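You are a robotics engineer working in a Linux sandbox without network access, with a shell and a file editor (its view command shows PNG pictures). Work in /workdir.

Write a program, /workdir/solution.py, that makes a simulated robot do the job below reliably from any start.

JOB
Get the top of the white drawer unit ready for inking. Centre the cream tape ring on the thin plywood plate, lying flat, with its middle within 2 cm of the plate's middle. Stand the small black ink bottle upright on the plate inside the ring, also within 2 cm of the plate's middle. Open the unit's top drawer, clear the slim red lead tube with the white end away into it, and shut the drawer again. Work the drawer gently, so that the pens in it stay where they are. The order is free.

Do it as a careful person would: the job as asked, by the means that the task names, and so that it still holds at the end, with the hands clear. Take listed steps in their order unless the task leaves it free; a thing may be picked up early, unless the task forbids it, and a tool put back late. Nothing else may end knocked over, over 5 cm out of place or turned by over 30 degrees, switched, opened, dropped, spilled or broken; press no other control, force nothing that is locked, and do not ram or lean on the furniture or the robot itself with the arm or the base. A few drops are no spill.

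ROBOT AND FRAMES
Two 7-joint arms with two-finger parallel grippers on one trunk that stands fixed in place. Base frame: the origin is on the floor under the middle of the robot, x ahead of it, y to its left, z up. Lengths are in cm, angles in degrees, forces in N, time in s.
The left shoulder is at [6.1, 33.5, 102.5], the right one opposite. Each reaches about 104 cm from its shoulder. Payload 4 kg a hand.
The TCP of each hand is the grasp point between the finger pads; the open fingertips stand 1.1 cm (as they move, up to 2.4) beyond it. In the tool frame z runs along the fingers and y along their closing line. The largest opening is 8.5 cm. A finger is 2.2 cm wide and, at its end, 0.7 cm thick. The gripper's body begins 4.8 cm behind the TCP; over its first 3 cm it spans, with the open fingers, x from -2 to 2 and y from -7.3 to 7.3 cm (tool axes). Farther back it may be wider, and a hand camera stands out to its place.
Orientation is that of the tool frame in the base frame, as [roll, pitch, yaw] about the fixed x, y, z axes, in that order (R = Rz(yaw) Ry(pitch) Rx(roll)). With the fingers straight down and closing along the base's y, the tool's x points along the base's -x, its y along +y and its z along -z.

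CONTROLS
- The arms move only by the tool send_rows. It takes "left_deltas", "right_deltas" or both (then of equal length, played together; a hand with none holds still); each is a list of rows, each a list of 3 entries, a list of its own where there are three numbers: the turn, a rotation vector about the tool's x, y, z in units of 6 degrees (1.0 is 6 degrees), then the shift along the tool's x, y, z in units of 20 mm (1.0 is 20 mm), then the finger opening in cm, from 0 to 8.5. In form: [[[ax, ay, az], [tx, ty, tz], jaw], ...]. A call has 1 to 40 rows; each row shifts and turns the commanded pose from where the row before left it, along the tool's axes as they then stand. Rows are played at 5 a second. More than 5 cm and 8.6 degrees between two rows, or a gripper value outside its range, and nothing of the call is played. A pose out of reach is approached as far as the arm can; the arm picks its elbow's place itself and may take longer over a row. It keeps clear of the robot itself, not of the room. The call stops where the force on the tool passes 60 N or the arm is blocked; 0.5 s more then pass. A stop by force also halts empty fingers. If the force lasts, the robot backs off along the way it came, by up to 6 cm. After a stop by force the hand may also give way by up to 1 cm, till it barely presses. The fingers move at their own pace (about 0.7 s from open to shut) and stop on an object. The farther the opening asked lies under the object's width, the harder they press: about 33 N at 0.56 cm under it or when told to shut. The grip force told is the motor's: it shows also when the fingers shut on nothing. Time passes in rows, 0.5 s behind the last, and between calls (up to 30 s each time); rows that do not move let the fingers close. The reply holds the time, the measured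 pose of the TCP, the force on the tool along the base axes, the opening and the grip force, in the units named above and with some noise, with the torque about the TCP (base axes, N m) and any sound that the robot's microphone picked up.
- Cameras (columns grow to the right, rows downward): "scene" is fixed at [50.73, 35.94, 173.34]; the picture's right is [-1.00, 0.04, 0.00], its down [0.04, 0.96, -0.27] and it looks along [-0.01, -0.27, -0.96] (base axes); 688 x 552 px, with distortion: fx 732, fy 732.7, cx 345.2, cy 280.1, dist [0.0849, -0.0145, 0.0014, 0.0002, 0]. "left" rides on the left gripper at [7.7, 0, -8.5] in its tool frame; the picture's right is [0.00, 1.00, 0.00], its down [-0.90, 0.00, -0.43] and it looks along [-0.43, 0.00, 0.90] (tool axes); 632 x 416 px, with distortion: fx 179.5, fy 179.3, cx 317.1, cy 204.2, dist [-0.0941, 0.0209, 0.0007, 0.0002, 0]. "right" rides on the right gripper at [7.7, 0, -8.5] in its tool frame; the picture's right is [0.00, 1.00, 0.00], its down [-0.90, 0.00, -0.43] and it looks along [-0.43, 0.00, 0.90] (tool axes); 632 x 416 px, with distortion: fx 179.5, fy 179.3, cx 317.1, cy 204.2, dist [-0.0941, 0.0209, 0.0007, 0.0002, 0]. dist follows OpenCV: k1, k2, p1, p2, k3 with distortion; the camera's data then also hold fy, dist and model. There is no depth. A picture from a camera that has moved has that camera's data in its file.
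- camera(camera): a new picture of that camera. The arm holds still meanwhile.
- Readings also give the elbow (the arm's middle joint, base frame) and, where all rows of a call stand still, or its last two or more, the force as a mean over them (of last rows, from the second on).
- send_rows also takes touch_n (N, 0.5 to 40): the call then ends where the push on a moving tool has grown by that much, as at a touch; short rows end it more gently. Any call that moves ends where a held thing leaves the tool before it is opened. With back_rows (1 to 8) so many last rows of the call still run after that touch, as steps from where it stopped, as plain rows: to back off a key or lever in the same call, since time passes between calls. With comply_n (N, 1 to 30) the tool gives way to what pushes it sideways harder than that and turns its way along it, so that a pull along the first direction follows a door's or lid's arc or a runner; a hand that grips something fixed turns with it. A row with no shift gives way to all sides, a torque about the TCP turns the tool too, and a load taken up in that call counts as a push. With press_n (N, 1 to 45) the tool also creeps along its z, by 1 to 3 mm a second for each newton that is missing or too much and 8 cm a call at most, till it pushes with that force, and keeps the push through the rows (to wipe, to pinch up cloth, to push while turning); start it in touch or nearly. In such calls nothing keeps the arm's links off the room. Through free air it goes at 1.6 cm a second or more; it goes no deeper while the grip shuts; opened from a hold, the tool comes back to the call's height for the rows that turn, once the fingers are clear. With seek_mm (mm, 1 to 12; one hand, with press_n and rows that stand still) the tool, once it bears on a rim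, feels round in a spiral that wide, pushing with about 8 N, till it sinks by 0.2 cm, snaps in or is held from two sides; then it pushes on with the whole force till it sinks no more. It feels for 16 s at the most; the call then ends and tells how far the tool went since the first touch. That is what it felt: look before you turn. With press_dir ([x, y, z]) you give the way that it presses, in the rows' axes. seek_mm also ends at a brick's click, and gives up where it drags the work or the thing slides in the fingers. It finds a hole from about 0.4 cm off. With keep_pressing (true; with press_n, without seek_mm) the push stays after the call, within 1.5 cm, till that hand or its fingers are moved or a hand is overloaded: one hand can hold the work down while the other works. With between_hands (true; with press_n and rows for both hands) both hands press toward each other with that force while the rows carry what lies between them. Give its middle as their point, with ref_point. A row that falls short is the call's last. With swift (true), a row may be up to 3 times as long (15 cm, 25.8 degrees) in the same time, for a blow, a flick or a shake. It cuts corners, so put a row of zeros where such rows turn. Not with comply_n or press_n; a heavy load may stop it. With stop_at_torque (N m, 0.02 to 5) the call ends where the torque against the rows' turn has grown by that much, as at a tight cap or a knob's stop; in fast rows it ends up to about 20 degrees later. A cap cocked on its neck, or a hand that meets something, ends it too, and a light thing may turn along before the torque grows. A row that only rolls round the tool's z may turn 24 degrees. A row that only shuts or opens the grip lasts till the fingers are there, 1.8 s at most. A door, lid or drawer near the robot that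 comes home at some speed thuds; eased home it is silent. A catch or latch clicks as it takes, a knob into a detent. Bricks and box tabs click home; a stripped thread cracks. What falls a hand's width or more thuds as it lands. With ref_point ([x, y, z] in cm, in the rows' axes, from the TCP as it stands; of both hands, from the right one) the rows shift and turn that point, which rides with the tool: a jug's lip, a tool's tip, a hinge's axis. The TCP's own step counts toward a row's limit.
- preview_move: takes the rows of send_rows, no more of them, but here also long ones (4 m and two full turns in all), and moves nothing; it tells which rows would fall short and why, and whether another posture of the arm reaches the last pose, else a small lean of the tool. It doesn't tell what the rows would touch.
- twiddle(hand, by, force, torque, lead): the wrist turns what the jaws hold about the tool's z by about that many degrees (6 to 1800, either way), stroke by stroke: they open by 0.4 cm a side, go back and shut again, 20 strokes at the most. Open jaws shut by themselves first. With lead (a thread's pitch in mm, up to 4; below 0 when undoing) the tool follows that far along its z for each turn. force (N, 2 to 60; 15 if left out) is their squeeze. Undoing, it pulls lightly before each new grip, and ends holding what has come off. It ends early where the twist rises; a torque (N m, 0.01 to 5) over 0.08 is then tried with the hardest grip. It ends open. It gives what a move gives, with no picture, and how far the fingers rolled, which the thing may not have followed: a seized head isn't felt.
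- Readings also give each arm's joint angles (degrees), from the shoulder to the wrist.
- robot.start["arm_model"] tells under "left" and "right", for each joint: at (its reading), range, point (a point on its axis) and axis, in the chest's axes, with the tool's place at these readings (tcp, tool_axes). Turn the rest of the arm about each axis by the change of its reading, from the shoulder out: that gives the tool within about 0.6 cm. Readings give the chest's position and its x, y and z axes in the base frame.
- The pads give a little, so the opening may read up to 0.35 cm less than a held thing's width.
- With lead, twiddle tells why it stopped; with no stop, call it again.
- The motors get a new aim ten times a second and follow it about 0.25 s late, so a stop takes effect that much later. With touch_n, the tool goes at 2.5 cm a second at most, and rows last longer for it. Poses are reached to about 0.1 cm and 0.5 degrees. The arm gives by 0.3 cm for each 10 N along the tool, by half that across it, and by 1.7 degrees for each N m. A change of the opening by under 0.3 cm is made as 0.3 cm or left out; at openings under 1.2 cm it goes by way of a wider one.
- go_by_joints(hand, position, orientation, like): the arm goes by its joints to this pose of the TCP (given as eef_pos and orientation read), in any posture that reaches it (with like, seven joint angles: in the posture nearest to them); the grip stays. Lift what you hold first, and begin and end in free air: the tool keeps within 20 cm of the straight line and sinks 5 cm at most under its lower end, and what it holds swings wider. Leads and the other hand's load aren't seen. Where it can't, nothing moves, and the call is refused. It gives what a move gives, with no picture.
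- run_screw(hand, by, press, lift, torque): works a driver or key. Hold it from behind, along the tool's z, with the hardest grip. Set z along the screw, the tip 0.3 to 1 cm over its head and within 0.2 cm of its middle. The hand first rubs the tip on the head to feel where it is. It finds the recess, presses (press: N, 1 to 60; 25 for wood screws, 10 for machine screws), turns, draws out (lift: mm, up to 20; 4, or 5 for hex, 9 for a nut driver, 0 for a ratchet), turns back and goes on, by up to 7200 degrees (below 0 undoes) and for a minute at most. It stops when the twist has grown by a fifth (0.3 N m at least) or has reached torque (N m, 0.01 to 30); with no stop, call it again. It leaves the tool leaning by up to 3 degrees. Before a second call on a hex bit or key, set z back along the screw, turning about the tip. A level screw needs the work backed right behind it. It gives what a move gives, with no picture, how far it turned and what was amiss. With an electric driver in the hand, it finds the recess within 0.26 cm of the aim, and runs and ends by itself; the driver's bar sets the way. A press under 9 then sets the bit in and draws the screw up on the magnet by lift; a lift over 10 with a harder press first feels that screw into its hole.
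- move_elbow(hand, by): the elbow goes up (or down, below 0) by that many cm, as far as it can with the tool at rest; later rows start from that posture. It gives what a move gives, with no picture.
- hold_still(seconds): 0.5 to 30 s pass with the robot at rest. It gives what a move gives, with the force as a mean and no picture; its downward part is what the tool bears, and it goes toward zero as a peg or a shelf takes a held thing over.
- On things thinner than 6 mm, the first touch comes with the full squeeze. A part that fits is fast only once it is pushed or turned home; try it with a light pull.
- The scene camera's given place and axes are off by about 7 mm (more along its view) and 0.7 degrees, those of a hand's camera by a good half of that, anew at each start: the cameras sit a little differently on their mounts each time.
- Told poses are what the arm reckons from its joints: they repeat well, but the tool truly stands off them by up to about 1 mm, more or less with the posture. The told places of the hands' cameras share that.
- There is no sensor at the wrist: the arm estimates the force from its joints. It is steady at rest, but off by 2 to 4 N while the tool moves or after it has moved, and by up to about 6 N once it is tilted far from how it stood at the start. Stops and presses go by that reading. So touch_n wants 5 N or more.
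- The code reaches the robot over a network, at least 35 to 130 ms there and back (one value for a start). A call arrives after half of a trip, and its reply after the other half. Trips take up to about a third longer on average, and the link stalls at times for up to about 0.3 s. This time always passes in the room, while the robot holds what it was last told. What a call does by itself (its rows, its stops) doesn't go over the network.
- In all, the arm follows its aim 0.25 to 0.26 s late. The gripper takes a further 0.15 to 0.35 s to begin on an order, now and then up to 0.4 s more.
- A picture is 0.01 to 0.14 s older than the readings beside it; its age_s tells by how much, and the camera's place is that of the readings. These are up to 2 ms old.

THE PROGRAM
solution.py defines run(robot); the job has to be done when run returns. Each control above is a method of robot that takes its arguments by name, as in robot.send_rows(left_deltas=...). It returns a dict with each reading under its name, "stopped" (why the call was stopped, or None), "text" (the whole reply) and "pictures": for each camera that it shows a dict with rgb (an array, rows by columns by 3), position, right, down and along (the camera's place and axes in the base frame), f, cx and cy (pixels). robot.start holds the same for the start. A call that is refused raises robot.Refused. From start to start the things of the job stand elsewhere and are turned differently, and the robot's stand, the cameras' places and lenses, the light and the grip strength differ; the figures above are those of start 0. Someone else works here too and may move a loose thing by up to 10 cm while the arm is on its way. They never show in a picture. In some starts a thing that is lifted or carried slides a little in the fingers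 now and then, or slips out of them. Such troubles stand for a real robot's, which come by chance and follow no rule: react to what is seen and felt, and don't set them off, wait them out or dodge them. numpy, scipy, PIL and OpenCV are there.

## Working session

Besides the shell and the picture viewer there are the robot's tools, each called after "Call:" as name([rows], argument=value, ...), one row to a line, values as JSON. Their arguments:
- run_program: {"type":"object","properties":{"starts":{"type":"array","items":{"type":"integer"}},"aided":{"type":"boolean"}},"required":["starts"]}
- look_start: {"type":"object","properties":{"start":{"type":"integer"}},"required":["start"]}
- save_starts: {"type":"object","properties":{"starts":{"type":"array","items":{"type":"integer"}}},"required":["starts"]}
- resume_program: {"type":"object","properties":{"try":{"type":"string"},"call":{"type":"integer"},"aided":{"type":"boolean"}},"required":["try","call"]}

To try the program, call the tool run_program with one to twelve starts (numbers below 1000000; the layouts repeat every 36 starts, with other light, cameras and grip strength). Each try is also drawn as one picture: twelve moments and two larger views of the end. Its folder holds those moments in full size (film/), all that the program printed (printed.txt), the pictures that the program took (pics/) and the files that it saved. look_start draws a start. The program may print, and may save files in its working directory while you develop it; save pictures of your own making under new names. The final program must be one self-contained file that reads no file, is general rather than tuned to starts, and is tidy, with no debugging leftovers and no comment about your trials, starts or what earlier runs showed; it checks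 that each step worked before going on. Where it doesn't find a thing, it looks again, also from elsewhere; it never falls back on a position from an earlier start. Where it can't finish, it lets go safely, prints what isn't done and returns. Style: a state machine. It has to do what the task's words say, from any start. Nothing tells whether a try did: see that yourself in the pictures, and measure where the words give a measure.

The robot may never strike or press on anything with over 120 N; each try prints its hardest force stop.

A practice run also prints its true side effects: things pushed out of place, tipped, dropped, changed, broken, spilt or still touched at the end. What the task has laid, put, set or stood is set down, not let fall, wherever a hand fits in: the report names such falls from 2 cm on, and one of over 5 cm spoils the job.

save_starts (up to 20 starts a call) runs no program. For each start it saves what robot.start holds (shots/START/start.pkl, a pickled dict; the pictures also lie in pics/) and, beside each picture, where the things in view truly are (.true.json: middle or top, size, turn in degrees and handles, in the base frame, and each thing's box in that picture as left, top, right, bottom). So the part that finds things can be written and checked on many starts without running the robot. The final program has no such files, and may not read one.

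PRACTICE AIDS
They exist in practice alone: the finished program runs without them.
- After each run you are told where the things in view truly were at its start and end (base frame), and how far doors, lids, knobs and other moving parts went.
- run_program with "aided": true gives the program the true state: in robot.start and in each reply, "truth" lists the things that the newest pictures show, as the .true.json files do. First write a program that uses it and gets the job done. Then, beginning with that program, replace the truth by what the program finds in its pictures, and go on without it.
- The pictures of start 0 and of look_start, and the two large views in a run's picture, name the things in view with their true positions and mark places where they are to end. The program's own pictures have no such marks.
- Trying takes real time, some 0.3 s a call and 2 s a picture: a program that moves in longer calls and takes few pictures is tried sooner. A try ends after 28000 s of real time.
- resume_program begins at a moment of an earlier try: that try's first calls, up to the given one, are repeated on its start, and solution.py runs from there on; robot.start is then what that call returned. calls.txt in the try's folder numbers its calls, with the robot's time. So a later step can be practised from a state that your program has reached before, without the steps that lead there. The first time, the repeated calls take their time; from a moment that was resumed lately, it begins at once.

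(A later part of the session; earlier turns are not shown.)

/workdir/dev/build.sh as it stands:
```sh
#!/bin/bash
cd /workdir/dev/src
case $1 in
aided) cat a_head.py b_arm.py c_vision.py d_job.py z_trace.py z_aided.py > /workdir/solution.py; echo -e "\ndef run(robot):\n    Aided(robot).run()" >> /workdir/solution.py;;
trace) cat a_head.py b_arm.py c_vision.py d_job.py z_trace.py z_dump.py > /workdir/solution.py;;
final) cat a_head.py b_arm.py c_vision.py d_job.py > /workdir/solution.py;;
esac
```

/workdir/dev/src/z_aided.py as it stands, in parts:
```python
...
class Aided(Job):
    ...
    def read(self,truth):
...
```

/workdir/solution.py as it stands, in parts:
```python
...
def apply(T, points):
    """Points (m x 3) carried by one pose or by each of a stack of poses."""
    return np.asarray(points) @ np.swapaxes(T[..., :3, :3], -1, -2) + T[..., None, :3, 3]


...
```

Call:
run_program(starts=[0,3], aided=true)

```text
start 0: the program crashed; ended at 44 s after 20 calls; force stops 0; side effects: none; picture: runs/006_start0/film.png
truly, at the start (base frame, cm): drafting tape middle [69.1, 25.6, 71.3], turned -45.0 degrees; plywood blank middle [67.2, 27.6, 70.2], turned 45.0 degrees; ink bottle middle [68.6, 5.0, 73.3], turned -45.0 degrees; white unit top drawer middle [66.0, 19.3, 61.0], slid to 0.6 (shut 0.0, open 38.0); lead tube middle [59.8, 13.9, 70.4], turned -113.0 degrees; ink bottle cap middle [68.6, 5.0, 76.2], turned -45.0 degrees; folded drafting arm protractor head middle [79.0, -17.8, 76.6], turned to -0.0 degrees (shut -45.0, open 45.0); brochure middle [39.8, 54.6, 71.2], turned -45.0 degrees; folded drafting arm middle [92.6, -3.5, 75.3], turned -58.0 degrees
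truly, at the end (base frame, cm): drafting tape middle [69.1, 25.6, 71.3], turned -45.0 degrees; plywood blank middle [67.2, 27.6, 70.2], turned 45.0 degrees; ink bottle middle [68.6, 5.0, 73.3], turned -45.0 degrees; white unit top drawer middle [50.9, 4.2, 61.0], slid to 21.98 (shut 0.0, open 38.0); lead tube middle [59.8, 13.9, 70.4], turned -113.0 degrees; white unit top drawer inside top [54.0, 7.3, 58.8], turned -45.0 degrees; lead tube middle [34.8, -2.3, 59.2], turned -42.0 degrees; lead tube middle [37.5, 0.3, 59.2], turned -42.0 degrees; lead tube middle [42.6, 5.5, 59.2], turned -49.0 degrees; clutch pencil middle [45.5, 7.1, 59.3], turned -41.0 degrees; clutch pencil middle [47.7, 9.4, 59.3], turned -46.0 degrees; clutch pencil middle [49.9, 11.5, 59.3], turned -43.0 degrees; ink bottle cap middle [68.6, 5.0, 76.2], turned -45.0 degrees; clutch pencil middle [52.2, 13.8, 59.3], turned -47.0 degrees; folded drafting arm protractor head middle [79.0, -17.8, 76.6], turned to -0.0 degrees (shut -45.0, open 45.0); spring clip jaw middle [56.6, 3.2, 48.4], turned to -0.0 degrees (shut 0.0, open 24.0)
truly, parts that move: white unit top drawer slides from 0 (shut) to 380 (open) mm: 6 at the start, 6 to 219.8 on the way, 219.8 at the end; folded drafting arm protractor head turns from -45 (shut) to 45 (open) degrees: -0 at the start, -0 to -0 on the way, -0 at the end; spring clip jaw turns from 0 (shut) to 24 (open) degrees: -0 at the start, -0 to -0 on the way, -0 at the end; spring clip jaw turns from 0 (shut) to 24 (open) degrees: -0 at the start, -0 to -0 on the way, -0 at the end; spring clip jaw turns from 0 (shut) to 24 (open) degrees: -0 at the start, -0 to -0 on the way, -0 at the end; white unit second drawer slides from 0 (shut) to 380 (open) mm: 30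 at the start, 30 to 30 on the way, 30 at the end; spring clip jaw turns from 0 (shut) to 24 (open) degrees: -0 at the start, -0 to -0 on the way, -0 at the end; white unit third drawer slides from 0 (shut) to 380 (open) mm: 0 at the start, 0 to 0 on the way, 0 at the end
k 2 right 0.6 {'ring': ([27.1, 2.2], -90, 70.4), 'plate': ([27.1, 4.9], 0, 70.0), 'bottle': ([12.2, -12.0], -90, 70.0), 'tube': ([12.2, 0.5], -158, 70.0)}
== OPEN_DRAWER
  plan right [62, -90, 30] cost 2.4 q [11, 83, 10, 108, 68, -80, 82] cpu 0.1
    t13 hop right [-22, 25, 9, 1, 32, -32, 0] err 1.0
    t14 hop right [-2, 4, 1, -3, 9, -6, 3] err 0.2
    t16 hop right [-8, 12, 1, -9, 23, -17, 11] err 0.3
  look 3 right 0.6 {'ring': ([27.1, 2.2], -90, 70.4), 'plate': ([27.1, 4.9], 0, 70.0), 'bottle': ([12.2, -12.0], -90, 70.0), 'tube': ([12.2, 0.5], -158, 70.0)}
    t18 r 2  [-8.91, -3.67, 64.64] F [0.5, -0.8, -1.0] gap 2.84 0.1  
    t19 r 2  [-7.0, -2.31, 63.59] F [-2.0, -0.8, -0.7] gap 2.84 0.0  
    t21 r 7 {'touch_n': 9} [-4.41, -0.59, 62.24] F [-1.2, 0.5, -0.5] gap 2.84 0.0  
    t23 r 2  [-4.4, -0.58, 62.26] F [-1.1, 1.0, 0.1] gap 0.87 32.9  
    t31 r 40  [-25.76, -0.58, 62.26] F [1.4, 2.9, -1.9] gap 0.87 32.7  
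    t33 r 2  [-25.76, -0.58, 62.26] F [0.0, -0.1, -2.1] gap 2.84 0.0  
    t34 r 5  [-29.56, -3.13, 64.3] F [0.2, 0.6, -1.7] gap 2.84 0.0  
  look 4 right 21.98 {'ring': ([27.1, 2.2], -90, 70.4), 'plate': ([27.1, 4.9], 0, 70.0), 'bottle': ([12.2, -12.0], -90, 70.0), 'tube': ([12.2, 0.5], -158, 70.0)}
== STOW_TUBE
  plan right [40, 45, 0] cost 3.0 q [5, 47, 17, 129, 95, -57, -5] cpu 0.0
    t36 hop right [-1, -13, -1, 0, 3, 7, -19] err 1.0
    t42 hop right [10, -34, -8, 4, 7, 32, -97] err 2.5
    t44 r 2  [-22.02, -6.7, 78.41] F [-0.2, 0.3, -2.1] gap 8.47 0.1  
Traceback (most recent call last):
  File "solution.py", line 945, in run
    Aided(robot).run()
    ~~~~~~~~~~~~~~~~^^
  File "solution.py", line 610, in run
    state = getattr(self, state.name.lower())()
  File "solution.py", line 905, in g
    print('==',s.name); return f(self)
                               ~^^^^^^
  File "solution.py", line 820, in stow_tube
    self.view_from((-self.travel / 2 - 3, 0, FLOOR_Z), distance=33)
    ~~~~~~~~~~~~~~^^^^^^^^^^^^^^^^^^^^^^^^^^^^^^^^^^^^^^^^^^^^^^^^^
  File "solution.py", line 672, in view_from
    return self.look()
           ~~~~~~~~~^^
  File "solution.py", line 936, in look
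    seen=self.read(r['truth'])
  File "solution.py", line 927, in read
    p=apply(B,[t['centre']])[0]
               ~^^^^^^^^^^
KeyError: 'centre'

start 3: the program crashed; ended at 45 s after 22 calls; force stops 0; side effects: none; picture: runs/006_start3/film.png
truly, at the start (base frame, cm): drafting tape middle [72.7, 29.2, 71.3], turned -45.0 degrees; plywood blank middle [70.7, 31.1, 70.2], turned 45.0 degrees; ink bottle middle [72.1, 8.5, 73.3], turned -45.0 degrees; white unit top drawer middle [69.5, 22.9, 61.0], slid to 0.6 (shut 0.0, open 38.0); lead tube middle [56.6, 22.8, 70.4], turned -39.0 degrees; folded drafting arm protractor head middle [82.5, -14.3, 76.6], turned to -0.0 degrees (shut -45.0, open 45.0); ink bottle cap middle [72.1, 8.5, 76.2], turned -45.0 degrees
truly, at the end (base frame, cm): drafting tape middle [72.7, 29.2, 71.3], turned -45.0 degrees; plywood blank middle [70.7, 31.1, 70.2], turned 45.0 degrees; ink bottle middle [72.1, 8.5, 73.3], turned -45.0 degrees; white unit top drawer middle [54.4, 7.8, 61.0], slid to 21.92 (shut 0.0, open 38.0); lead tube middle [56.6, 22.8, 70.4], turned -39.0 degrees; white unit top drawer inside top [57.5, 10.9, 58.8], turned -45.0 degrees; lead tube middle [38.4, 1.3, 59.2], turned -42.0 degrees; lead tube middle [41.0, 3.9, 59.2], turned -42.0 degrees; lead tube middle [46.2, 9.1, 59.2], turned -49.0 degrees; clutch pencil middle [49.1, 10.7, 59.3], turned -41.0 degrees; clutch pencil middle [51.3, 12.9, 59.3], turned -46.0 degrees; clutch pencil middle [53.5, 15.1, 59.3], turned -43.0 degrees; ink bottle cap middle [72.1, 8.5, 76.2], turned -45.0 degrees; clutch pencil middle [55.7, 17.4, 59.3], turned -47.0 degrees; folded drafting arm protractor head middle [82.5, -14.3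, 76.6], turned to -0.0 degrees (shut -45.0, open 45.0); spring clip jaw middle [60.1, 6.8, 48.4], turned to -0.0 degrees (shut 0.0, open 24.0)
truly, parts that move: white unit top drawer slides from 0 (shut) to 380 (open) mm: 6 at the start, 6 to 219.2 on the way, 219.2 at the end; folded drafting arm protractor head turns from -45 (shut) to 45 (open) degrees: -0 at the start, -0 to -0 on the way, -0 at the end; spring clip jaw turns from 0 (shut) to 24 (open) degrees: -0 at the start, -0 to -0 on the way, -0 at the end; spring clip jaw turns from 0 (shut) to 24 (open) degrees: -0 at the start, -0 to -0 on the way, -0 at the end; spring clip jaw turns from 0 (shut) to 24 (open) degrees: -0 at the start, -0 to -0 on the way, -0 at the end; white unit second drawer slides from 0 (shut) to 380 (open) mm: 30 at the start, 30 to 30 on the way, 30 at the end; white unit third drawer slides from 0 (shut) to 380 (open) mm: 0 at the start, 0 to 0 on the way, 0 at the end; spring clip jaw turns from 0 (shut) to 24 (open) degrees: -0 at the start, -0 to -0 on the way, -0 at the end
e': ([12.1, -12.0], -90, 70.0), 'tube': ([11.2, 9.1], -84, 70.0)}
== OPEN_DRAWER
  plan right [62, -90, 30] cost 2.3 q [15, 82, 11, 102, 65, -77, 74] cpu 0.3
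    t12 hop right [-14, 19, 8, 3, 17, -17, 0] err 0.4
    t14 hop right [-5, 7, 2, -4, 13, -11, 5] err 0.5
    t15 hop right [-2, 3, 1, -2, 9, -9, 0] err 1.2
    t17 hop right [-6, 8, 1, -4, 22, -23, 1] err 0.8
  look 3 right 0.6 {'ring': ([27.1, 2.3], -90, 70.4), 'plate': ([27.1, 5.0], 0, 70.0), 'bottle': ([12.1, -12.0], -90, 70.0), 'tube': ([11.2, 9.1], -84, 70.0)}
    t19 r 2  [-8.92, -3.65, 64.67] F [2.1, -0.5, 2.3] gap 2.81 0.0  
    t20 r 2  [-7.08, -2.3, 63.62] F [1.4, -0.5, 2.4] gap 2.81 0.1  
    t22 r 8 {'touch_n': 9} [-4.38, -0.61, 62.17] F [1.6, -0.4, 2.6] gap 2.81 0.0  
    t23 r 2  [-4.37, -0.62, 62.2] F [1.5, -0.2, 2.9] gap 0.86 24.8  
    t32 r 40  [-25.7, -0.62, 62.22] F [6.5, 3.4, 3.7] gap 0.86 25.1  
    t33 r 2  [-25.75, -0.6, 62.19] F [4.8, 2.0, 3.4] gap 2.84 0.1  
    t35 r 5  [-29.53, -3.15, 64.23] F [2.0, 1.1, 2.6] gap 2.84 0.0  
  look 4 right 21.92 {'ring': ([27.1, 2.3], -90, 70.4), 'plate': ([27.1, 5.0], 0, 70.0), 'bottle': ([12.1, -12.0], -90, 70.0), 'tube': ([11.2, 9.1], -84, 70.0)}
== STOW_TUBE
  plan right [40, 45, 0] cost 2.5 q [21, 51, 32, 123, 90, -69, -13] cpu 0.0
    t36 hop right [1, -10, 2, 0, 3, 4, -14] err 2.3
    t38 hop right [5, -5, 3, 0, 1, 2, -18] err 3.5
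    t43 hop right [18, -24, 9, 1, 7, 16, -86] err 4.4
    t45 r 2  [-21.97, -6.66, 78.43] F [2.2, -0.8, 2.3] gap 8.5 0.0  
Traceback (most recent call last):
  File "solution.py", line 945, in run
    Aided(robot).run()
    ~~~~~~~~~~~~~~~~^^
  File "solution.py", line 610, in run
    state = getattr(self, state.name.lower())()
  File "solution.py", line 905, in g
    print('==',s.name); return f(self)
                               ~^^^^^^
  File "solution.py", line 820, in stow_tube
    self.view_from((-self.travel / 2 - 3, 0, FLOOR_Z), distance=33)
    ~~~~~~~~~~~~~~^^^^^^^^^^^^^^^^^^^^^^^^^^^^^^^^^^^^^^^^^^^^^^^^^
  File "solution.py", line 672, in view_from
    return self.look()
           ~~~~~~~~~^^
  File "solution.py", line 936, in look
    seen=self.read(r['truth'])
  File "solution.py", line 927, in read
    p=apply(B,[t['centre']])[0]
               ~^^^^^^^^^^
KeyError: 'centre'
```

```bash
cd /workdir/dev; python3 - <<'E'
s=open('src/z_aided.py').read()
s=s.replace("            p=apply(B,[t['centre']])[0]\n","            if 'centre' not in t: continue\n            p=apply(B,[t['centre']])[0]\n")
open('src/z_aided.py','w').write(s)
E
./build.sh aided; wc -l ../solution.py; ls ../runs/006_start0; cat mock.py common.py mont.py
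```

```text
946 ../solution.py
calls.txt
film
film.png
look_01.pkl
look_02.pkl
look_03.pkl
look_04.pkl
pics
printed.txt
solution.py
"""Kinematic mock of the robot with perfect perception: checks planning on all layouts."""
import sys,io,contextlib,time,os
os.environ['OPENBLAS_NUM_THREADS']='1'
import numpy as np
import common
src=''.join(open('/workdir/dev/src/'+f).read() for f in('a_head.py','b_arm.py','c_vision.py','d_job.py','z_trace.py','z_aided.py'))
exec(compile(src,'sol','exec'))
class Mock:
    class Refused(Exception): pass
    def __init__(m,s,shake=0,seed=0):
        m.start=dict(common.start(s)); m.th=common.truth(s); m.start['truth']=list(m.th.values())
        m.arms={h:Arm(h,m.start) for h in SIDES}; m.q={h:np.radians(m.start[h+'_joint angles']) for h in SIDES}
        m.gap={h:8.5 for h in SIDES}; m.held=None; m.t=0; m.worst=99; m.job=None
        if shake:
            rng=np.random.default_rng(seed); R,o=common.hframe(s)
            n=rng.choice(['lead tube','ink bottle','drafting tape']); t=m.th[n]
            for _ in range(200):
                p=np.array(t['centre'])+np.r_[direction(rng.uniform(0,360))*rng.uniform(4,10),0]; u=R.T@(p-o); yaw=t['yaw']+(rng.uniform(-30,30) if n=='lead tube' else 0)
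                pts=p[:2]+(np.outer(np.linspace(-6,6,7),direction(yaw)) if n=='lead tube' else np.zeros((1,2))); r={'lead tube':1,'ink bottle':1.8,'drafting tape':4}[n]
                U=(np.c_[pts,pts[:,0]*0]-o)@R
                if U[:,0].min()<3.4+r or abs(U[:,1]).max()>18-r: continue
                sol=[solid(v['centre'],v['yaw'],np.array(v['size'][:2])/2,(0,100)) for k,v in m.th.items() if k!=n and k in('lead tube','ink bottle','drafting tape','plywood blank') and not(n=='drafting tape' and k=='plywood blank')]
                if clearance(np.c_[pts,pts[:,0]*0+70],r,sol)>0.5: t['centre']=p.tolist(); t['yaw']=yaw; print('moved',n,u.round(1),round(yaw)); break
    def reply(m,stopped=None):
        r=dict(stopped=stopped,text='',clock=m.t)
        for h in SIDES:
            T=m.arms[h].forward(m.q[h])[0][0]
            r[h+'_eef_pos']=T[:3,3].tolist(); r[h+'_orientation']=Rotation.from_matrix(T[:3,:3]).as_euler('xyz',degrees=True).tolist()
            r[h+'_joint angles']=np.degrees(m.q[h]).tolist(); r[h+'_finger_gap']=m.gap[h]; r[h+'_finger_force']=30 if m.held else 0; r[h+'_force']=[]
        return r
    def send_rows(m,left_deltas=None,right_deltas=None,**k):
        h='left' if left_deltas else 'right'; a=m.arms[h]; T=a.forward(m.q[h])[0][0]; m.t+=0.6
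        for r,t,j in left_deltas or right_deltas:
            assert norm(np.array(r))*6<=8.6 and norm(np.array(t))*2<=5
            D=pose(np.array(t)*2); D[:3,:3]=Rotation.from_rotvec(np.array(r)*6,degrees=True).as_matrix(); T0=T; T=T@D; m.t+=0.2
            m.q[h]=a.step(m.q[h][None],T,3)[0]
            if a.joint_room(m.q[h])<0: print('LIMIT!',np.degrees(m.q[h]).round())
            if m.held and j>m.gap[h]: m.held=None
            if not m.held:
                if j<m.gap[h]-0.1:
                    for n,w in(('lead tube',1.6),('ink bottle',3.2),('drafting tape',7.6),('white unit top drawer',.9)):
                        t_=m.th[n]; c=np.array(t_['handles'][0] if 'handles' in t_ else t_['centre'])
                        if norm(c-apply(T,[[0,0,1.2]])[0])<3.5 and j<w: m.held=n; j=w; t_['yaw']=bearing(T[:,1])+90
                m.gap[h]=j
            elif m.held=='white unit top drawer':
                t_=m.th[m.held]; ax=np.array(t_['axis']); ax=ax/norm(ax); d=max((T-T0)[:3,3]@ax,-t_['now']); t_['now']+=d; t_['handles']=[(t_['handles'][0]+d*ax).tolist()]
            else:
                t_=m.th[m.held]; M=T@np.linalg.inv(T0); c=apply(M,[t_['centre']])[0]; dz=c[2]-t_['centre'][2]
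                t_['centre']=c.tolist(); t_['yaw']+=bearing(M[:,0]); t_['foot_top_z']=[z+dz for z in t_['foot_top_z']]
        if not m.held or m.held!='white unit top drawer':
            for n in('lead tube','ink bottle','drafting tape'):
                if n!=m.held:
                    f=m.th[n]['foot_top_z']; z=min((58.8,70.0,70.4),key=lambda z:abs(z-f[0]-0.15)); m.th[n]['foot_top_z']=[z,z+f[1]-f[0]]
        return m.reply()
    def go_by_joints(m,hand,position,orientation,like):
        q=np.radians(like); m.t+=0.8+np.degrees(np.abs(q-m.q[hand]).max())/20; m.q[hand]=q; return m.reply()
    def camera(m,camera): return dict(truth=list(m.th.values()),pictures={camera:{}})
pickle=types.SimpleNamespace(dump=lambda *a:None); open_=open; open=lambda *a:None
def one(a):
    s,shake=a; buf=io.StringIO(); t=time.process_time()
    with contextlib.redirect_stdout(buf):
        m=Mock(s,shake,s+100*shake)
        try: Aided(m).run()
        except Exception as e:
            import traceback; print('CRASH',traceback.format_exc())
    o=buf.getvalue(); open_(f'/tmp/mock_{s}_{shake}.txt','w').write(o)
    L=o.split('\n'); out=[]; st=''
    for l in L:
        if l.startswith('=='): st=l[3:7]; last=None
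        elif l.startswith('  plan'): last=l; out.append(st+':'+l.split()[1][0]+l[l.index('['):l.index('] cost')+1].replace(' ','').replace('False','F')) if st not in('SURV',) else out.append(l.split()[1][0])
        elif l and not l.startswith(' '): out.append('<'+l[:70]+'>')
    return f'{s} t{m.t:.0f} cpu{time.process_time()-t:.0f} hops{o.count(" hop ")} '+' '.join(out)
if __name__=='__main__':
    from multiprocessing import Pool
    shake=int(sys.argv[1]); S=[int(x) for x in sys.argv[2:]] or range(36)
    with Pool(2) as p:
        for r in p.imap(one,[(s,shake) for s in S]): print(r[:420],flush=True)
import json,pickle,numpy as np,cv2
def start(s): return pickle.load(open(f'/workdir/shots/{s}/start.pkl','rb'))
def truth(s):
    th={}
    for c in ['left','right','scene']:
        for t in json.load(open(f'/workdir/shots/{s}/pics/000_{c}.true.json'))['things']:
            if t['name']=='drafting tape' and t['centre'][2]>80: continue
            th[t['name']]=t
    return th
def hframe(s):
    t=truth(s)['white unit top drawer']; a=-np.array(t['axis']); a/=np.linalg.norm(a)
    R=np.array([a,[-a[1],a[0],0],[0,0,1]]).T
    o=np.array(t['handles'][0]); o[2]=0
    return R,o
def proj(c,P):
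    P=np.asarray(P,float); d=P-np.array(c['position'])
    z=d@np.array(c['along']); x=d@np.array(c['right'])/z; y=d@np.array(c['down'])/z
    k1,k2,p1,p2,k3=c['dist']; r2=x*x+y*y; g=1+k1*r2+k2*r2*r2+k3*r2**3
    return np.stack([c['f']*(x*g+2*p1*x*y+p2*(r2+2*x*x))+c['cx'],c['fy']*(y*g+p1*(r2+2*y*y)+2*p2*x*y)+c['cy']],-1)
def ray(c,uv):
    K=np.array([[c['f'],0,c['cx']],[0,c['fy'],c['cy']],[0,0,1]])
    p=cv2.undistortPointsIter(np.array(uv,float).reshape(-1,1,2),K,np.array(c['dist'],float),None,None,(3,50,1e-9)).reshape(-1,2)
    d=p[:,:1]*np.array(c['right'])+p[:,1:]*np.array(c['down'])+np.array(c['along'])
    return d/np.linalg.norm(d,axis=1,keepdims=True)
def tri(rays):
    A=np.zeros((3,3));b=np.zeros(3)
    for o,d in rays:
        M=np.eye(3)-np.outer(d,d);A+=M;b+=M@o
    p=np.linalg.solve(A,b)
    return p,[round(float(np.linalg.norm(np.cross(p-o,d))),2) for o,d in rays]
def loadpic(path):
    c=json.load(open(path+'.json')); c['rgb']=cv2.imread(path+'.png')[...,::-1].copy(); return c
import sys,cv2,numpy as np,os
def mont(files,out,cols=2,scale=1.0):
    ims=[]
    for f in files:
        im=cv2.imread(f) if isinstance(f,str) else f
        im=cv2.resize(im,None,fx=scale,fy=scale,interpolation=cv2.INTER_CUBIC if scale>1 else cv2.INTER_AREA)
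        if isinstance(f,str): cv2.putText(im,f[-28:],(4,14),0,0.45,(0,255,0),1)
        ims.append(im)
    H=max(i.shape[0] for i in ims);W=max(i.shape[1] for i in ims)
    M=np.zeros((H*((len(ims)+cols-1)//cols),W*cols,3),np.uint8)
    for k,i in enumerate(ims): M[k//cols*H:k//cols*H+i.shape[0],k%cols*W:k%cols*W+i.shape[1]]=i
    cv2.imwrite(out,M)
if __name__=='__main__': mont(sys.argv[3:],'/workdir/dev/m.png',int(sys.argv[1]),float(sys.argv[2]))
```

Call:
run_program(starts=[0,3], aided=true)

```text
start 0: the program ran to its end; ended at 166 s after 85 calls; force stops 0; side effects: none; picture: runs/007_start0/film.png
truly, at the start (base frame, cm): drafting tape middle [69.1, 25.6, 71.3], turned -45.0 degrees; plywood blank middle [67.2, 27.6, 70.2], turned 45.0 degrees; ink bottle middle [68.6, 5.0, 73.3], turned -45.0 degrees; white unit top drawer middle [66.0, 19.3, 61.0], slid to 0.6 (shut 0.0, open 38.0); lead tube middle [59.8, 13.9, 70.4], turned -113.0 degrees; ink bottle cap middle [68.6, 5.0, 76.2], turned -45.0 degrees; folded drafting arm protractor head middle [79.0, -17.8, 76.6], turned to -0.0 degrees (shut -45.0, open 45.0); brochure middle [39.8, 54.6, 71.2], turned -45.0 degrees; folded drafting arm middle [92.6, -3.5, 75.3], turned -58.0 degrees
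truly, at the end (base frame, cm): drafting tape middle [67.4, 27.8, 71.3], turned -44.0 degrees; plywood blank middle [67.2, 27.6, 70.2], turned 45.0 degrees; ink bottle middle [67.5, 27.9, 73.7], turned -32.0 degrees; white unit top drawer middle [66.4, 19.8, 61.0], slid to 0.0 (shut 0.0, open 38.0); lead tube middle [64.4, 8.6, 59.2], turned -135.0 degrees; ink bottle cap middle [67.5, 27.9, 76.6], turned -32.0 degrees; folded drafting arm protractor head middle [79.0, -17.8, 76.6], turned to -0.0 degrees (shut -45.0, open 45.0); spring clip jaw middle [56.6, 3.2, 48.4], turned to -0.0 degrees (shut 0.0, open 24.0); folded drafting arm middle [92.6, -3.5, 75.3], turned -58.0 degrees; white unit second drawer middle [64.4, 17.8, 49.9], slid to 3.0 (shut 0.0, open 38.0); brochure middle [39.8, 54.6, 71.2], turned -45.0 degrees
truly, parts that move: white unit top drawer slides from 0 (shut) to 380 (open) mm: 6 at the start, -0 to 219.3 on the way, 0 at the end; folded drafting arm protractor head turns from -45 (shut) to 45 (open) degrees: -0 at the start, -0 to -0 on the way, -0 at the end; spring clip jaw turns from 0 (shut) to 24 (open) degrees: -0 at the start, -0 to -0 on the way, -0 at the end; spring clip jaw turns from 0 (shut) to 24 (open) degrees: -0 at the start, -0 to -0 on the way, -0 at the end; spring clip jaw turns from 0 (shut) to 24 (open) degrees: -0 at the start, -0 to -0 on the way, -0 at the end; white unit second drawer slides from 0 (shut) to 380 (open) mm: 30 at the start, 30 to 30 on the way, 30 at the end; spring clip jaw turns from 0 (shut) to 24 (open) degrees: -0 at the start, -0 to -0 on the way, -0 at the end; white unit third drawer slides from 0 (shut) to 380 (open) mm: 0 at the start, 0 to 0 on the way, 0 at the end
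 2  [20.68, 2.39, 79.35] F [-0.2, -0.8, 0.4] gap 8.53 0.0  
    t120 r 3  [23.0, 2.28, 76.68] F [-0.3, -1.4, -0.8] gap 8.53 0.0  
    t123 r 11 {'touch_n': 9} [26.56, 2.23, 72.65] F [-0.4, 0.9, -1.0] gap 8.53 0.0  
    t125 r 2  [26.64, 2.21, 72.81] F [-0.5, 0.5, 0.7] gap 7.16 20.5  
    t126 r 2  [26.59, 2.21, 73.87] F [-0.8, -0.9, -1.4] gap 7.16 20.5  
    t128 r 3  [26.75, 4.98, 73.77] F [-1.4, -0.9, -0.8] gap 7.16 20.4  
    t130 r 1  [26.74, 4.95, 74.05] F [-1.5, -0.4, -1.3] gap 7.16 20.6  
    t132 r 7 {'touch_n': 6} [26.84, 4.99, 72.8] F [-1.9, -0.6, 3.2] gap 7.16 21.0  
    t133 r 2  [26.69, 5.0, 72.5] F [-1.3, 0.7, -0.7] gap 8.53 0.0  
    t136 r 10  [20.78, 4.88, 79.33] F [-1.2, 0.6, 0.9] gap 8.53 0.1  
  look 11 right 0.0 {'plate': ([27.1, 4.9], 0, 70.0), 'bottle': ([12.2, -12.0], -90, 70.0), 'tube': ([11.7, -6.5], -180, 58.8), 'ring': ([27.4, 4.9], -89, 70.4)}
== STAND_BOTTLE
  plan right [0, 34, False] cost 1.7 q [21, 47, -17, 94, 62, 12, -56] cpu 0.1
    t138 hop right [-17, -14, -2, 21, -1, 2, -1] err 2.6
  look 12 right 0.0 {'plate': ([27.1, 4.9], 0, 70.0), 'bottle': ([12.2, -12.0], -90, 70.0), 'tube': ([11.7, -6.5], -180, 58.8), 'ring': ([27.4, 4.9], -89, 70.4)}
    t139 r 2  [6.37, -10.64, 82.35] F [-1.2, -0.4, 1.2] gap 7.05 0.0  
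    t141 r 3  [8.32, -11.06, 79.43] F [-0.3, -0.3, 1.5] gap 7.05 0.0  
    t143 r 11 {'touch_n': 9} [11.23, -11.79, 74.91] F [0.0, 0.0, 0.2] gap 7.05 0.1  
    t145 r 2  [11.22, -11.79, 74.92] F [0.3, -0.4, 0.3] gap 3.13 27.0  
    t147 r 4  [11.38, -11.85, 78.23] F [0.1, -1.0, -1.8] gap 3.13 26.2  
    t152 r 23  [26.48, 5.02, 78.14] F [-0.4, -0.2, -0.2] gap 3.13 26.5  
    t153 r 1  [26.53, 4.91, 78.24] F [-0.2, 0.5, -0.4] gap 3.13 26.7  
    t156 r 13 {'touch_n': 6} [26.62, 4.95, 75.33] F [-1.5, -0.1, 1.6] gap 3.13 26.7  
    t158 r 2  [26.59, 4.94, 75.22] F [-1.0, -0.5, -0.5] gap 7.05 0.1  
    t160 r 10  [21.48, 4.92, 82.77] F [0.3, -0.7, -1.0] gap 7.05 0.0  
  look 13 right 0.0 {'plate': ([27.1, 4.9], 0, 70.0), 'tube': ([11.7, -6.5], -180, 58.8), 'ring': ([27.4, 4.9], -89, 70.4), 'bottle': ([27.6, 4.9], -77, 70.4)}
== SURVEY
  plan right [0, 45, 0] cost 1.2 q [36, 36, 0, 124, 14, -25, -7] cpu 0.0
    t164 hop right [5, -27, 34, 63, -39, -59, 26] err 0.5
    t166 r 2  [-1.81, -0.01, 84.91] F [-1.1, 0.0, 0.4] gap 8.53 0.0  
  look 14 right 0.0 {'plate': ([27.1, 4.9], 0, 70.0), 'tube': ([11.7, -6.5], -180, 58.8), 'ring': ([27.4, 4.9], -89, 70.4), 'bottle': ([27.6, 4.9], -77, 70.4)}
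== FINISH
The job is done.

start 3: the program ran to its end; ended at 180 s after 86 calls; force stops 0; side effects: none; picture: runs/007_start3/film.png
truly, at the start (base frame, cm): drafting tape middle [72.7, 29.2, 71.3], turned -45.0 degrees; plywood blank middle [70.7, 31.1, 70.2], turned 45.0 degrees; ink bottle middle [72.1, 8.5, 73.3], turned -45.0 degrees; white unit top drawer middle [69.5, 22.9, 61.0], slid to 0.6 (shut 0.0, open 38.0); lead tube middle [56.6, 22.8, 70.4], turned -39.0 degrees; folded drafting arm protractor head middle [82.5, -14.3, 76.6], turned to -0.0 degrees (shut -45.0, open 45.0); ink bottle cap middle [72.1, 8.5, 76.2], turned -45.0 degrees
truly, at the end (base frame, cm): drafting tape middle [70.7, 31.2, 71.3], turned -43.0 degrees; plywood blank middle [70.7, 31.2, 70.2], turned 45.0 degrees; ink bottle middle [70.7, 31.3, 73.7], turned -28.0 degrees; white unit top drawer middle [69.9, 23.3, 61.0], slid to -0.0 (shut 0.0, open 38.0); ink bottle cap middle [70.7, 31.3, 76.6], turned -28.0 degrees; folded drafting arm protractor head middle [82.5, -14.3, 76.6], turned to -0.0 degrees (shut -45.0, open 45.0); spring clip jaw middle [55.0, 12.1, 48.4], turned to -0.0 degrees (shut 0.0, open 24.0); spring clip jaw middle [60.1, 6.8, 48.4], turned to -0.0 degrees (shut 0.0, open 24.0); spring clip jaw middle [49.2, 17.7, 48.4], turned to -0.0 degrees (shut 0.0, open 24.0); folded drafting arm middle [96.1, 0.0, 75.3], turned -58.0 degrees; white unit second drawer middle [67.9, 21.3, 49.9], slid to 3.0 (shut 0.0, open 38.0)
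truly, parts that move: white unit top drawer slides from 0 (shut) to 380 (open) mm: 6 at the start, -0 to 220.3 on the way, -0 at the end; folded drafting arm protractor head turns from -45 (shut) to 45 (open) degrees: -0 at the start, -0 to -0 on the way, -0 at the end; spring clip jaw turns from 0 (shut) to 24 (open) degrees: -0 at the start, -0 to -0 on the way, -0 at the end; spring clip jaw turns from 0 (shut) to 24 (open) degrees: -0 at the start, -0 to -0 on the way, -0 at the end; spring clip jaw turns from 0 (shut) to 24 (open) degrees: -0 at the start, -0 to -0 on the way, -0 at the end; white unit second drawer slides from 0 (shut) to 380 (open) mm: 30 at the start, 30 to 30 on the way, 30 at the end; white unit third drawer slides from 0 (shut) to 380 (open) mm: 0 at the start, 0 to 0 on the way, 0 at the end; spring clip jaw turns from 0 (shut) to 24 (open) degrees: -0 at the start, -0 to -0 on the way, -0 at the end
84] F [1.0, -1.4, -0.4] gap 7.2 14.4  
    t136 l 1  [26.96, 5.06, 73.74] F [0.8, -0.9, 0.5] gap 7.2 14.1  
    t138 l 6 {'touch_n': 6} [26.98, 5.15, 72.6] F [-0.8, -0.3, 5.9] gap 7.2 14.4  
    t140 l 2  [26.98, 5.15, 72.61] F [0.5, 0.1, 1.5] gap 8.53 0.1  
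    t142 l 9  [25.71, 6.67, 81.06] F [0.3, -0.9, -0.1] gap 8.53 0.1  
  look 11 left -0.0 {'plate': ([27.1, 5.1], 0, 70.0), 'bottle': ([12.1, -12.0], -90, 70.0), 'tube': ([11.9, -6.6], -180, 58.8), 'ring': ([27.1, 5.1], -88, 70.4)}
== STAND_BOTTLE
  plan left [0, 12, False] cost 0.9 q [48, 71, 79, 65, -76, 79, 36] cpu 0.2
    t145 hop left [16, 9, 15, -16, -10, 15, -7] err 4.5
  look 12 left -0.0 {'plate': ([27.1, 5.1], 0, 70.0), 'bottle': ([12.1, -12.0], -90, 70.0), 'tube': ([11.9, -6.6], -180, 58.8), 'ring': ([27.1, 5.1], -88, 70.4)}
    t147 l 2  [11.15, -9.85, 83.69] F [1.6, -0.4, 1.4] gap 7.06 0.1  
    t149 l 3  [11.51, -10.55, 80.2] F [0.7, 0.1, 2.3] gap 7.06 0.1  
    t152 l 11 {'touch_n': 9} [11.89, -11.65, 74.88] F [1.1, -0.6, 1.2] gap 7.06 0.0  
    t154 l 2  [11.89, -11.63, 74.95] F [1.2, 0.3, 0.5] gap 3.13 19.3  
    t155 l 4  [11.91, -11.62, 78.12] F [0.7, -0.5, -0.6] gap 3.13 20.1  
    t160 l 23  [26.99, 5.32, 78.3] F [1.4, -1.0, -0.3] gap 3.13 20.2  
    t161 l 1  [26.81, 5.35, 78.25] F [1.4, -1.2, 0.5] gap 3.13 19.7  
    t164 l 13 {'touch_n': 6} [26.91, 5.44, 75.55] F [0.4, -0.5, 1.7] gap 3.13 19.7 stopped in row 13 (left hand): the force on the tool changed by as much as was asked; the commanded pose now lies on the row's line, as far along as the tool got 
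    t166 l 2 {'touch_n': 6} [26.91, 5.42, 75.55] F [0.4, -0.8, 1.7] gap 3.13 19.6 stopped in row 2 (left hand): the force on the tool changed by as much as was asked; the commanded pose now lies on the row's line, as far along as the tool got 
    t168 l 2  [26.91, 5.42, 75.55] F [0.5, -0.7, 1.0] gap 7.06 0.0  
    t170 l 9  [25.72, 6.75, 84.07] F [1.3, -0.3, 0.9] gap 7.06 0.1  
  look 13 left -0.0 {'plate': ([27.1, 5.1], 0, 70.0), 'tube': ([11.9, -6.6], -180, 58.8), 'ring': ([27.1, 5.1], -88, 70.4), 'bottle': ([27.2, 5.2], -73, 70.4)}
== SURVEY
  plan left [0, 45, 0] cost 1.5 q [77, 56, 45, 90, 13, 46, -101] cpu 0.0
    t178 hop left [43, -10, -31, 11, 84, -27, -145] err 0.6
    t180 l 2  [-1.82, -0.14, 84.98] F [1.9, -0.5, -0.6] gap 8.53 0.1  
  look 14 left -0.0 {'plate': ([27.1, 5.1], 0, 70.0), 'tube': ([11.9, -6.6], -180, 58.8), 'ring': ([27.1, 5.1], -88, 70.4), 'bottle': ([27.2, 5.2], -73, 70.4)}
== FINISH
The job is done.
```

View /workdir/runs/007_start0/film.png

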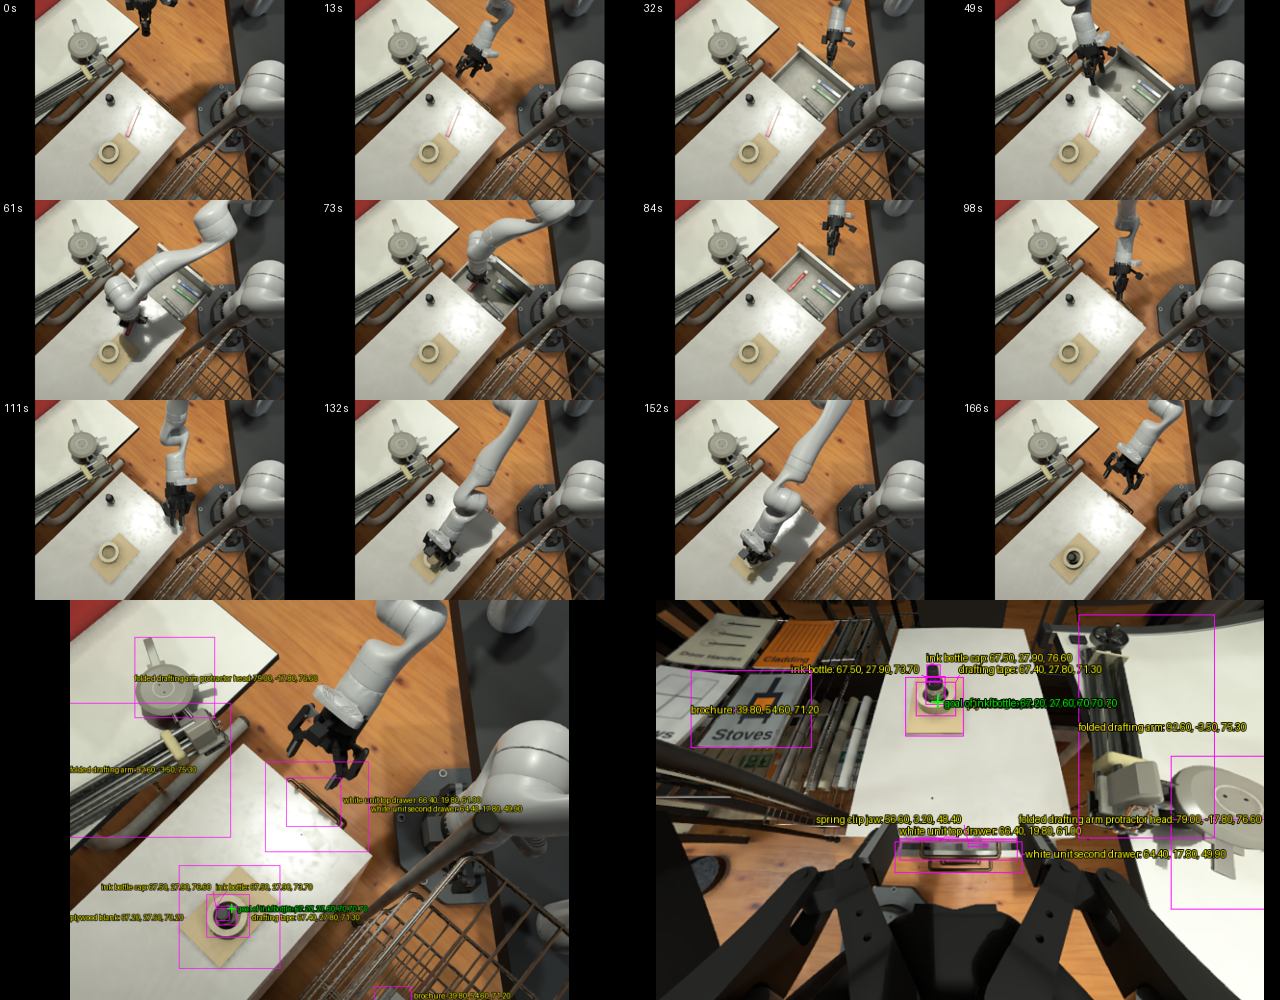

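```bash
cd /workdir/runs/007_start0; cut -c1-200 printed.txt | head -90; ls pics | head -50
```

```text
== SURVEY
  plan right [0, 45, 0] cost 1.6 q [22, 39, -20, 123, -8, -25, 22] cpu 0.0
    t7 hop right [19, 5, 14, 45, -27, -98, -121] err 0.5
  look 1 right 0.6 {'ring': ([27.1, 2.2], -90, 70.4), 'plate': ([27.1, 4.9], 0, 70.0), 'bottle': ([12.2, -12.0], -90, 70.0), 'tube': ([12.2, 0.5], -158, 70.0)}
  plan right [0, 45, -70] cost 0.4 q [43, 41, 0, 119, 3, -25, 69] cpu 0.0
    t10 hop right [21, 2, 19, -4, 11, 0, 48] err 0.9
  look 2 right 0.6 {'ring': ([27.1, 2.2], -90, 70.4), 'plate': ([27.1, 4.9], 0, 70.0), 'bottle': ([12.2, -12.0], -90, 70.0), 'tube': ([12.2, 0.5], -158, 70.0)}
== OPEN_DRAWER
  plan right [62, -90, 30] cost 2.4 q [11, 83, 10, 108, 68, -80, 82] cpu 0.1
    t13 hop right [-21, 25, 9, 1, 32, -31, 0] err 0.3
    t14 hop right [-3, 4, 1, -3, 8, -6, 3] err 0.5
    t15 hop right [-1, 1, 0, -1, 2, -1, 1] err 0.7
    t17 hop right [-7, 11, 1, -8, 22, -16, 9] err 0.8
  look 3 right 0.6 {'ring': ([27.1, 2.2], -90, 70.4), 'plate': ([27.1, 4.9], 0, 70.0), 'bottle': ([12.2, -12.0], -90, 70.0), 'tube': ([12.2, 0.5], -158, 70.0)}
    t19 r 2  [-8.92, -3.59, 64.63] F [0.6, -0.8, -1.1] gap 2.84 0.0  
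    t20 r 2  [-7.08, -2.35, 63.61] F [-1.4, -0.5, -0.5] gap 2.84 0.0  
    t22 r 8 {'touch_n': 9} [-4.28, -0.61, 62.2] F [0.1, -0.2, -0.9] gap 2.84 0.0  
    t24 r 2  [-4.28, -0.62, 62.2] F [-0.9, -0.9, -1.1] gap 0.87 33.3  
    t32 r 40  [-25.61, -0.63, 62.22] F [1.5, 2.7, -2.0] gap 0.87 32.8  
    t34 r 2  [-25.62, -0.62, 62.21] F [-0.6, 0.3, -1.6] gap 2.84 0.0  
    t36 r 6  [-29.58, -3.12, 64.28] F [-0.6, 0.9, -1.6] gap 2.84 0.0  
  look 4 right 21.93 {'ring': ([27.1, 2.2], -90, 70.4), 'plate': ([27.1, 4.9], 0, 70.0), 'bottle': ([12.2, -12.0], -90, 70.0), 'tube': ([12.2, 0.5], -158, 70.0)}
== STOW_TUBE
  plan right [40, 45, 0] cost 3.0 q [5, 47, 17, 129, 95, -57, -5] cpu 0.0
    t38 hop right [-1, -12, 0, 0, 3, 6, -18] err 0.3
    t43 hop right [11, -34, -7, 4, 7, 31, -99] err 2.4
    t45 r 2  [-22.02, -6.67, 78.44] F [-0.5, 1.1, -1.8] gap 8.53 0.1  
  look 5 right 21.93 {'ring': ([27.1, 2.2], -90, 70.4), 'plate': ([27.1, 4.9], 0, 70.0), 'bottle': ([12.2, -12.0], -90, 70.0), 'tube': ([12.2, 0.5], -158, 70.0)}
  plan right [0, 0, 0, 0, [-10.1, -6.5], 180, False] cost 2.2 q [47, 73, 37, 24, 145, -87, 34] cpu 0.3
    t49 hop right [20, 13, 8, -50, 19, -15, 19] err 1.4
    t52 hop right [25, 14, 16, -55, 30, -18, 21] err 1.3
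  look 6 right 21.93 {'ring': ([27.1, 2.2], -90, 70.4), 'plate': ([27.1, 4.9], 0, 70.0), 'bottle': ([12.2, -12.0], -90, 70.0), 'tube': ([12.2, 0.5], -158, 70.0)}
    t54 r 2  [12.23, 0.5, 81.57] F [1.2, -0.2, -0.9] gap 4.52 0.1  
    t55 r 3  [12.21, 0.48, 77.95] F [0.7, 0.0, -0.5] gap 4.52 0.0  
    t58 r 11 {'touch_n': 9} [12.23, 0.54, 72.52] F [0.9, -0.3, -0.4] gap 4.52 0.1  
    t60 r 2  [12.23, 0.54, 72.55] F [0.9, -0.3, -0.3] gap 1.59 27.2  
    t61 r 2  [12.23, 0.42, 74.38] F [1.4, 0.4, -1.2] gap 1.59 27.0  
    t63 r 9  [7.0, -6.47, 74.44] F [0.4, 1.1, -0.1] gap 1.59 27.1  
    t67 r 18  [-10.1, -6.39, 74.29] F [1.0, 0.7, -0.2] gap 1.59 27.0  
    t69 r 6  [-10.14, -6.51, 64.31] F [0.9, -0.1, 0.3] gap 1.59 27.1  
    t71 r 13 {'touch_n': 6} [-10.14, -6.48, 62.59] F [0.8, -0.3, 1.2] gap 0.67 0.0 stopped in row 8 (right hand): the held thing left the tool; the commanded pose is now the measured one 
    t73 r 6 {'touch_n': 6} [-10.1, -6.5, 62.1] F [-0.5, -0.3, 1.8] gap 0.67 0.1 stopped in row 5 (right hand): the force on the tool changed by as much as was asked; the commanded pose now lies on the
    t74 r 4 {'touch_n': 6} [-10.1, -6.5, 62.1] F [0.0, -0.2, 0.8] gap 0.67 0.0 stopped in row 3 (right hand): the force on the tool changed by as much as was asked; the commanded pose now lies on the 
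    t75 r 2  [-10.1, -6.5, 62.1] F [-0.1, -0.2, 0.5] gap 3.16 0.1  
    t79 r 14  [-10.17, -6.5, 75.39] F [0.8, 0.6, -1.2] gap 3.16 0.1  
  look 7 right 21.92 {'ring': ([27.1, 2.2], -90, 70.4), 'plate': ([27.1, 4.9], 0, 70.0), 'bottle': ([12.2, -12.0], -90, 70.0), 'tube': ([-10.2, -6.5], -180, 58.8)}
== SHUT_DRAWER
  plan right [54, -90, 30] cost 3.2 q [-2, 88, 28, 129, 83, -91, 104] cpu 0.3
    t81 hop right [-25, 5, 1, 6, -15, -20, 17] err 1.9
    t84 hop right [-31, 31, -12, 27, -40, -23, 39] err 4.7
  look 8 right 21.92 {'ring': ([27.1, 2.2], -90, 70.4), 'plate': ([27.1, 4.9], 0, 70.0), 'bottle': ([12.2, -12.0], -90, 70.0), 'tube': ([-10.2, -6.5], -180, 58.8)}
    t85 r 2  [-29.76, -3.55, 65.32] F [0.3, 1.0, -1.6] gap 2.75 0.1  
    t86 r 2  [-28.12, -2.38, 64.16] F [-0.8, -0.2, -1.3] gap 2.75 0.0  
    t88 r 8 {'touch_n': 9} [-25.53, -0.61, 62.38] F [-0.7, -0.7, -1.7] gap 2.75 0.1  
    t90 r 2  [-25.55, -0.65, 62.35] F [-1.1, -0.7, -1.6] gap 0.87 32.8  
    t98 r 38  [-4.84, -0.65, 62.37] F [-2.7, -2.0, 1.2] gap 0.87 33.1  
    t101 r 11 {'touch_n': 8} [-3.61, -0.64, 62.33] F [-1.4, -1.4, 1.5] gap 0.87 32.8 stopped in row 11 (right hand): the force on the tool changed by as much as was asked; the commanded pose now lies 
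    t102 r 2  [-3.65, -0.66, 62.23] F [0.7, -0.3, -0.8] gap 2.84 0.1  
    t104 r 6  [-7.11, -3.04, 64.83] F [0.0, -0.3, -0.8] gap 2.84 0.1  
  look 9 right 0.0 {'ring': ([27.1, 2.2], -90, 70.4), 'plate': ([27.1, 4.9], 0, 70.0), 'bottle': ([12.2, -12.0], -90, 70.0), 'tube': ([11.7, -6.5], -180, 58.8)}
== CENTRE_RING
  plan right [0, 42, False] cost 2.8 q [36, 60, -13, 74, 64, 9, -56] cpu 0.3
    t106 hop right [0, -2, -5, 2, 0, 1, -4] err 0.1
    t107 hop right [0, -2, -5, 2, 0, 1, -4] err 0.3
    t108 hop right [1, -2, -4, 0, 0, 4, -8] err 0.9
    t109 hop right [0, -1, -4, 0, 0, 4, -7] err 0.2
    t111 hop right [3, -4, -6, -3, -1, 11, -20] err 0.4
    t114 hop right [7, -3, -2, -14, -1, 25, -38] err 1.0
    t117 hop right [10, -2, 4, -20, -1, 33, -48] err 1.9
  look 10 right 0.0 {'ring': ([27.1, 2.2], -90, 70.4), 'plate': ([27.1, 4.9], 0, 70.0), 'bottle': ([12.2, -12.0], -90, 70.0), 'tube': ([11.7, -6.5], -180, 58.8)}
    t119 r 2  [20.68, 2.39, 79.35] F [-0.2, -0.8, 0.4] gap 8.53 0.0  
    t120 r 3  [23.0, 2.28, 76.68] F [-0.3, -1.4, -0.8] gap 8.53 0.0  
    t123 r 11 {'touch_n': 9} [26.56, 2.23, 72.65] F [-0.4, 0.9, -1.0] gap 8.53 0.0  
    t125 r 2  [26.64, 2.21, 72.81] F [-0.5, 0.5, 0.7] gap 7.16 20.5  
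    t126 r 2  [26.59, 2.21, 73.87] F [-0.8, -0.9, -1.4] gap 7.16 20.5  
    t128 r 3  [26.75, 4.98, 73.77] F [-1.4, -0.9, -0.8] gap 7.16 20.4  
    t130 r 1  [26.74, 4.95, 74.05] F [-1.5, -0.4, -1.3] gap 7.16 20.6  
    t132 r 7 {'touch_n': 6} [26.84, 4.99, 72.8] F [-1.9, -0.6, 3.2] gap 7.16 21.0  
    t133 r 2  [26.69, 5.0, 72.5] F [-1.3, 0.7, -0.7] gap 8.53 0.0  
    t136 r 10  [20.78, 4.88, 79.33] F [-1.2, 0.6, 0.9] gap 8.53 0.1  
  look 11 right 0.0 {'plate': ([27.1, 4.9], 0, 70.0), 'bottle': ([12.2, -12.0], -90, 70.0), 'tube': ([11.7, -6.5], -180, 58.8), 'ring': ([27.4, 4.9], -89, 70.4)}
== STAND_BOTTLE
  plan right [0, 34, False] cost 1.7 q [21, 47, -17, 94, 62, 12, -56] cpu 0.1
    t138 hop right [-17, -14, -2, 21, -1, 2, -1] err 2.6
  look 12 right 0.0 {'plate': ([27.1, 4.9], 0, 70.0), 'bottle': ([12.2, -12.0], -90, 70.0), 'tube': ([11.7, -6.5], -180, 58.8), 'ring': ([27.4, 4.9], -89, 70.4)}
    t139 r 2  [6.37, -10.64, 82.35] F [-1.2, -0.4, 1.2] gap 7.05 0.0  
    t141 r 3  [8.32, -11.06, 79.43] F [-0.3, -0.3, 1.5] gap 7.05 0.0  
    t143 r 11 {'touch_n': 9} [11.23, -11.79, 74.91] F [0.0, 0.0, 0.2] gap 7.05 0.1  
    t145 r 2  [11.22, -11.79, 74.92] F [0.3, -0.4, 0.3] gap 3.13 27.0  
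    t147 r 4  [11.38, -11.85, 78.23] F [0.1, -1.0, -1.8] gap 3.13 26.2  
000_left.json
000_left.png
000_right.json
000_right.png
000_scene.json
000_scene.png
003_right.json
003_right.png
005_right.json
005_right.png
011_right.json
011_right.png
021_right.json
021_right.png
027_right.json
027_right.png
031_right.json
031_right.png
050_right.json
050_right.png
054_right.json
054_right.png
066_right.json
066_right.png
076_right.json
076_right.png
089_right.json
089_right.png
091_right.json
091_right.png
105_right.json
105_right.png
108_right.json
108_right.png
```

```bash
cd /workdir/dev; python3 mont.py 3 1.0 $(ls ../runs/007_start0/pics/*_right.png | tail -n +2 | head -12)
```

```text
(no output)
```

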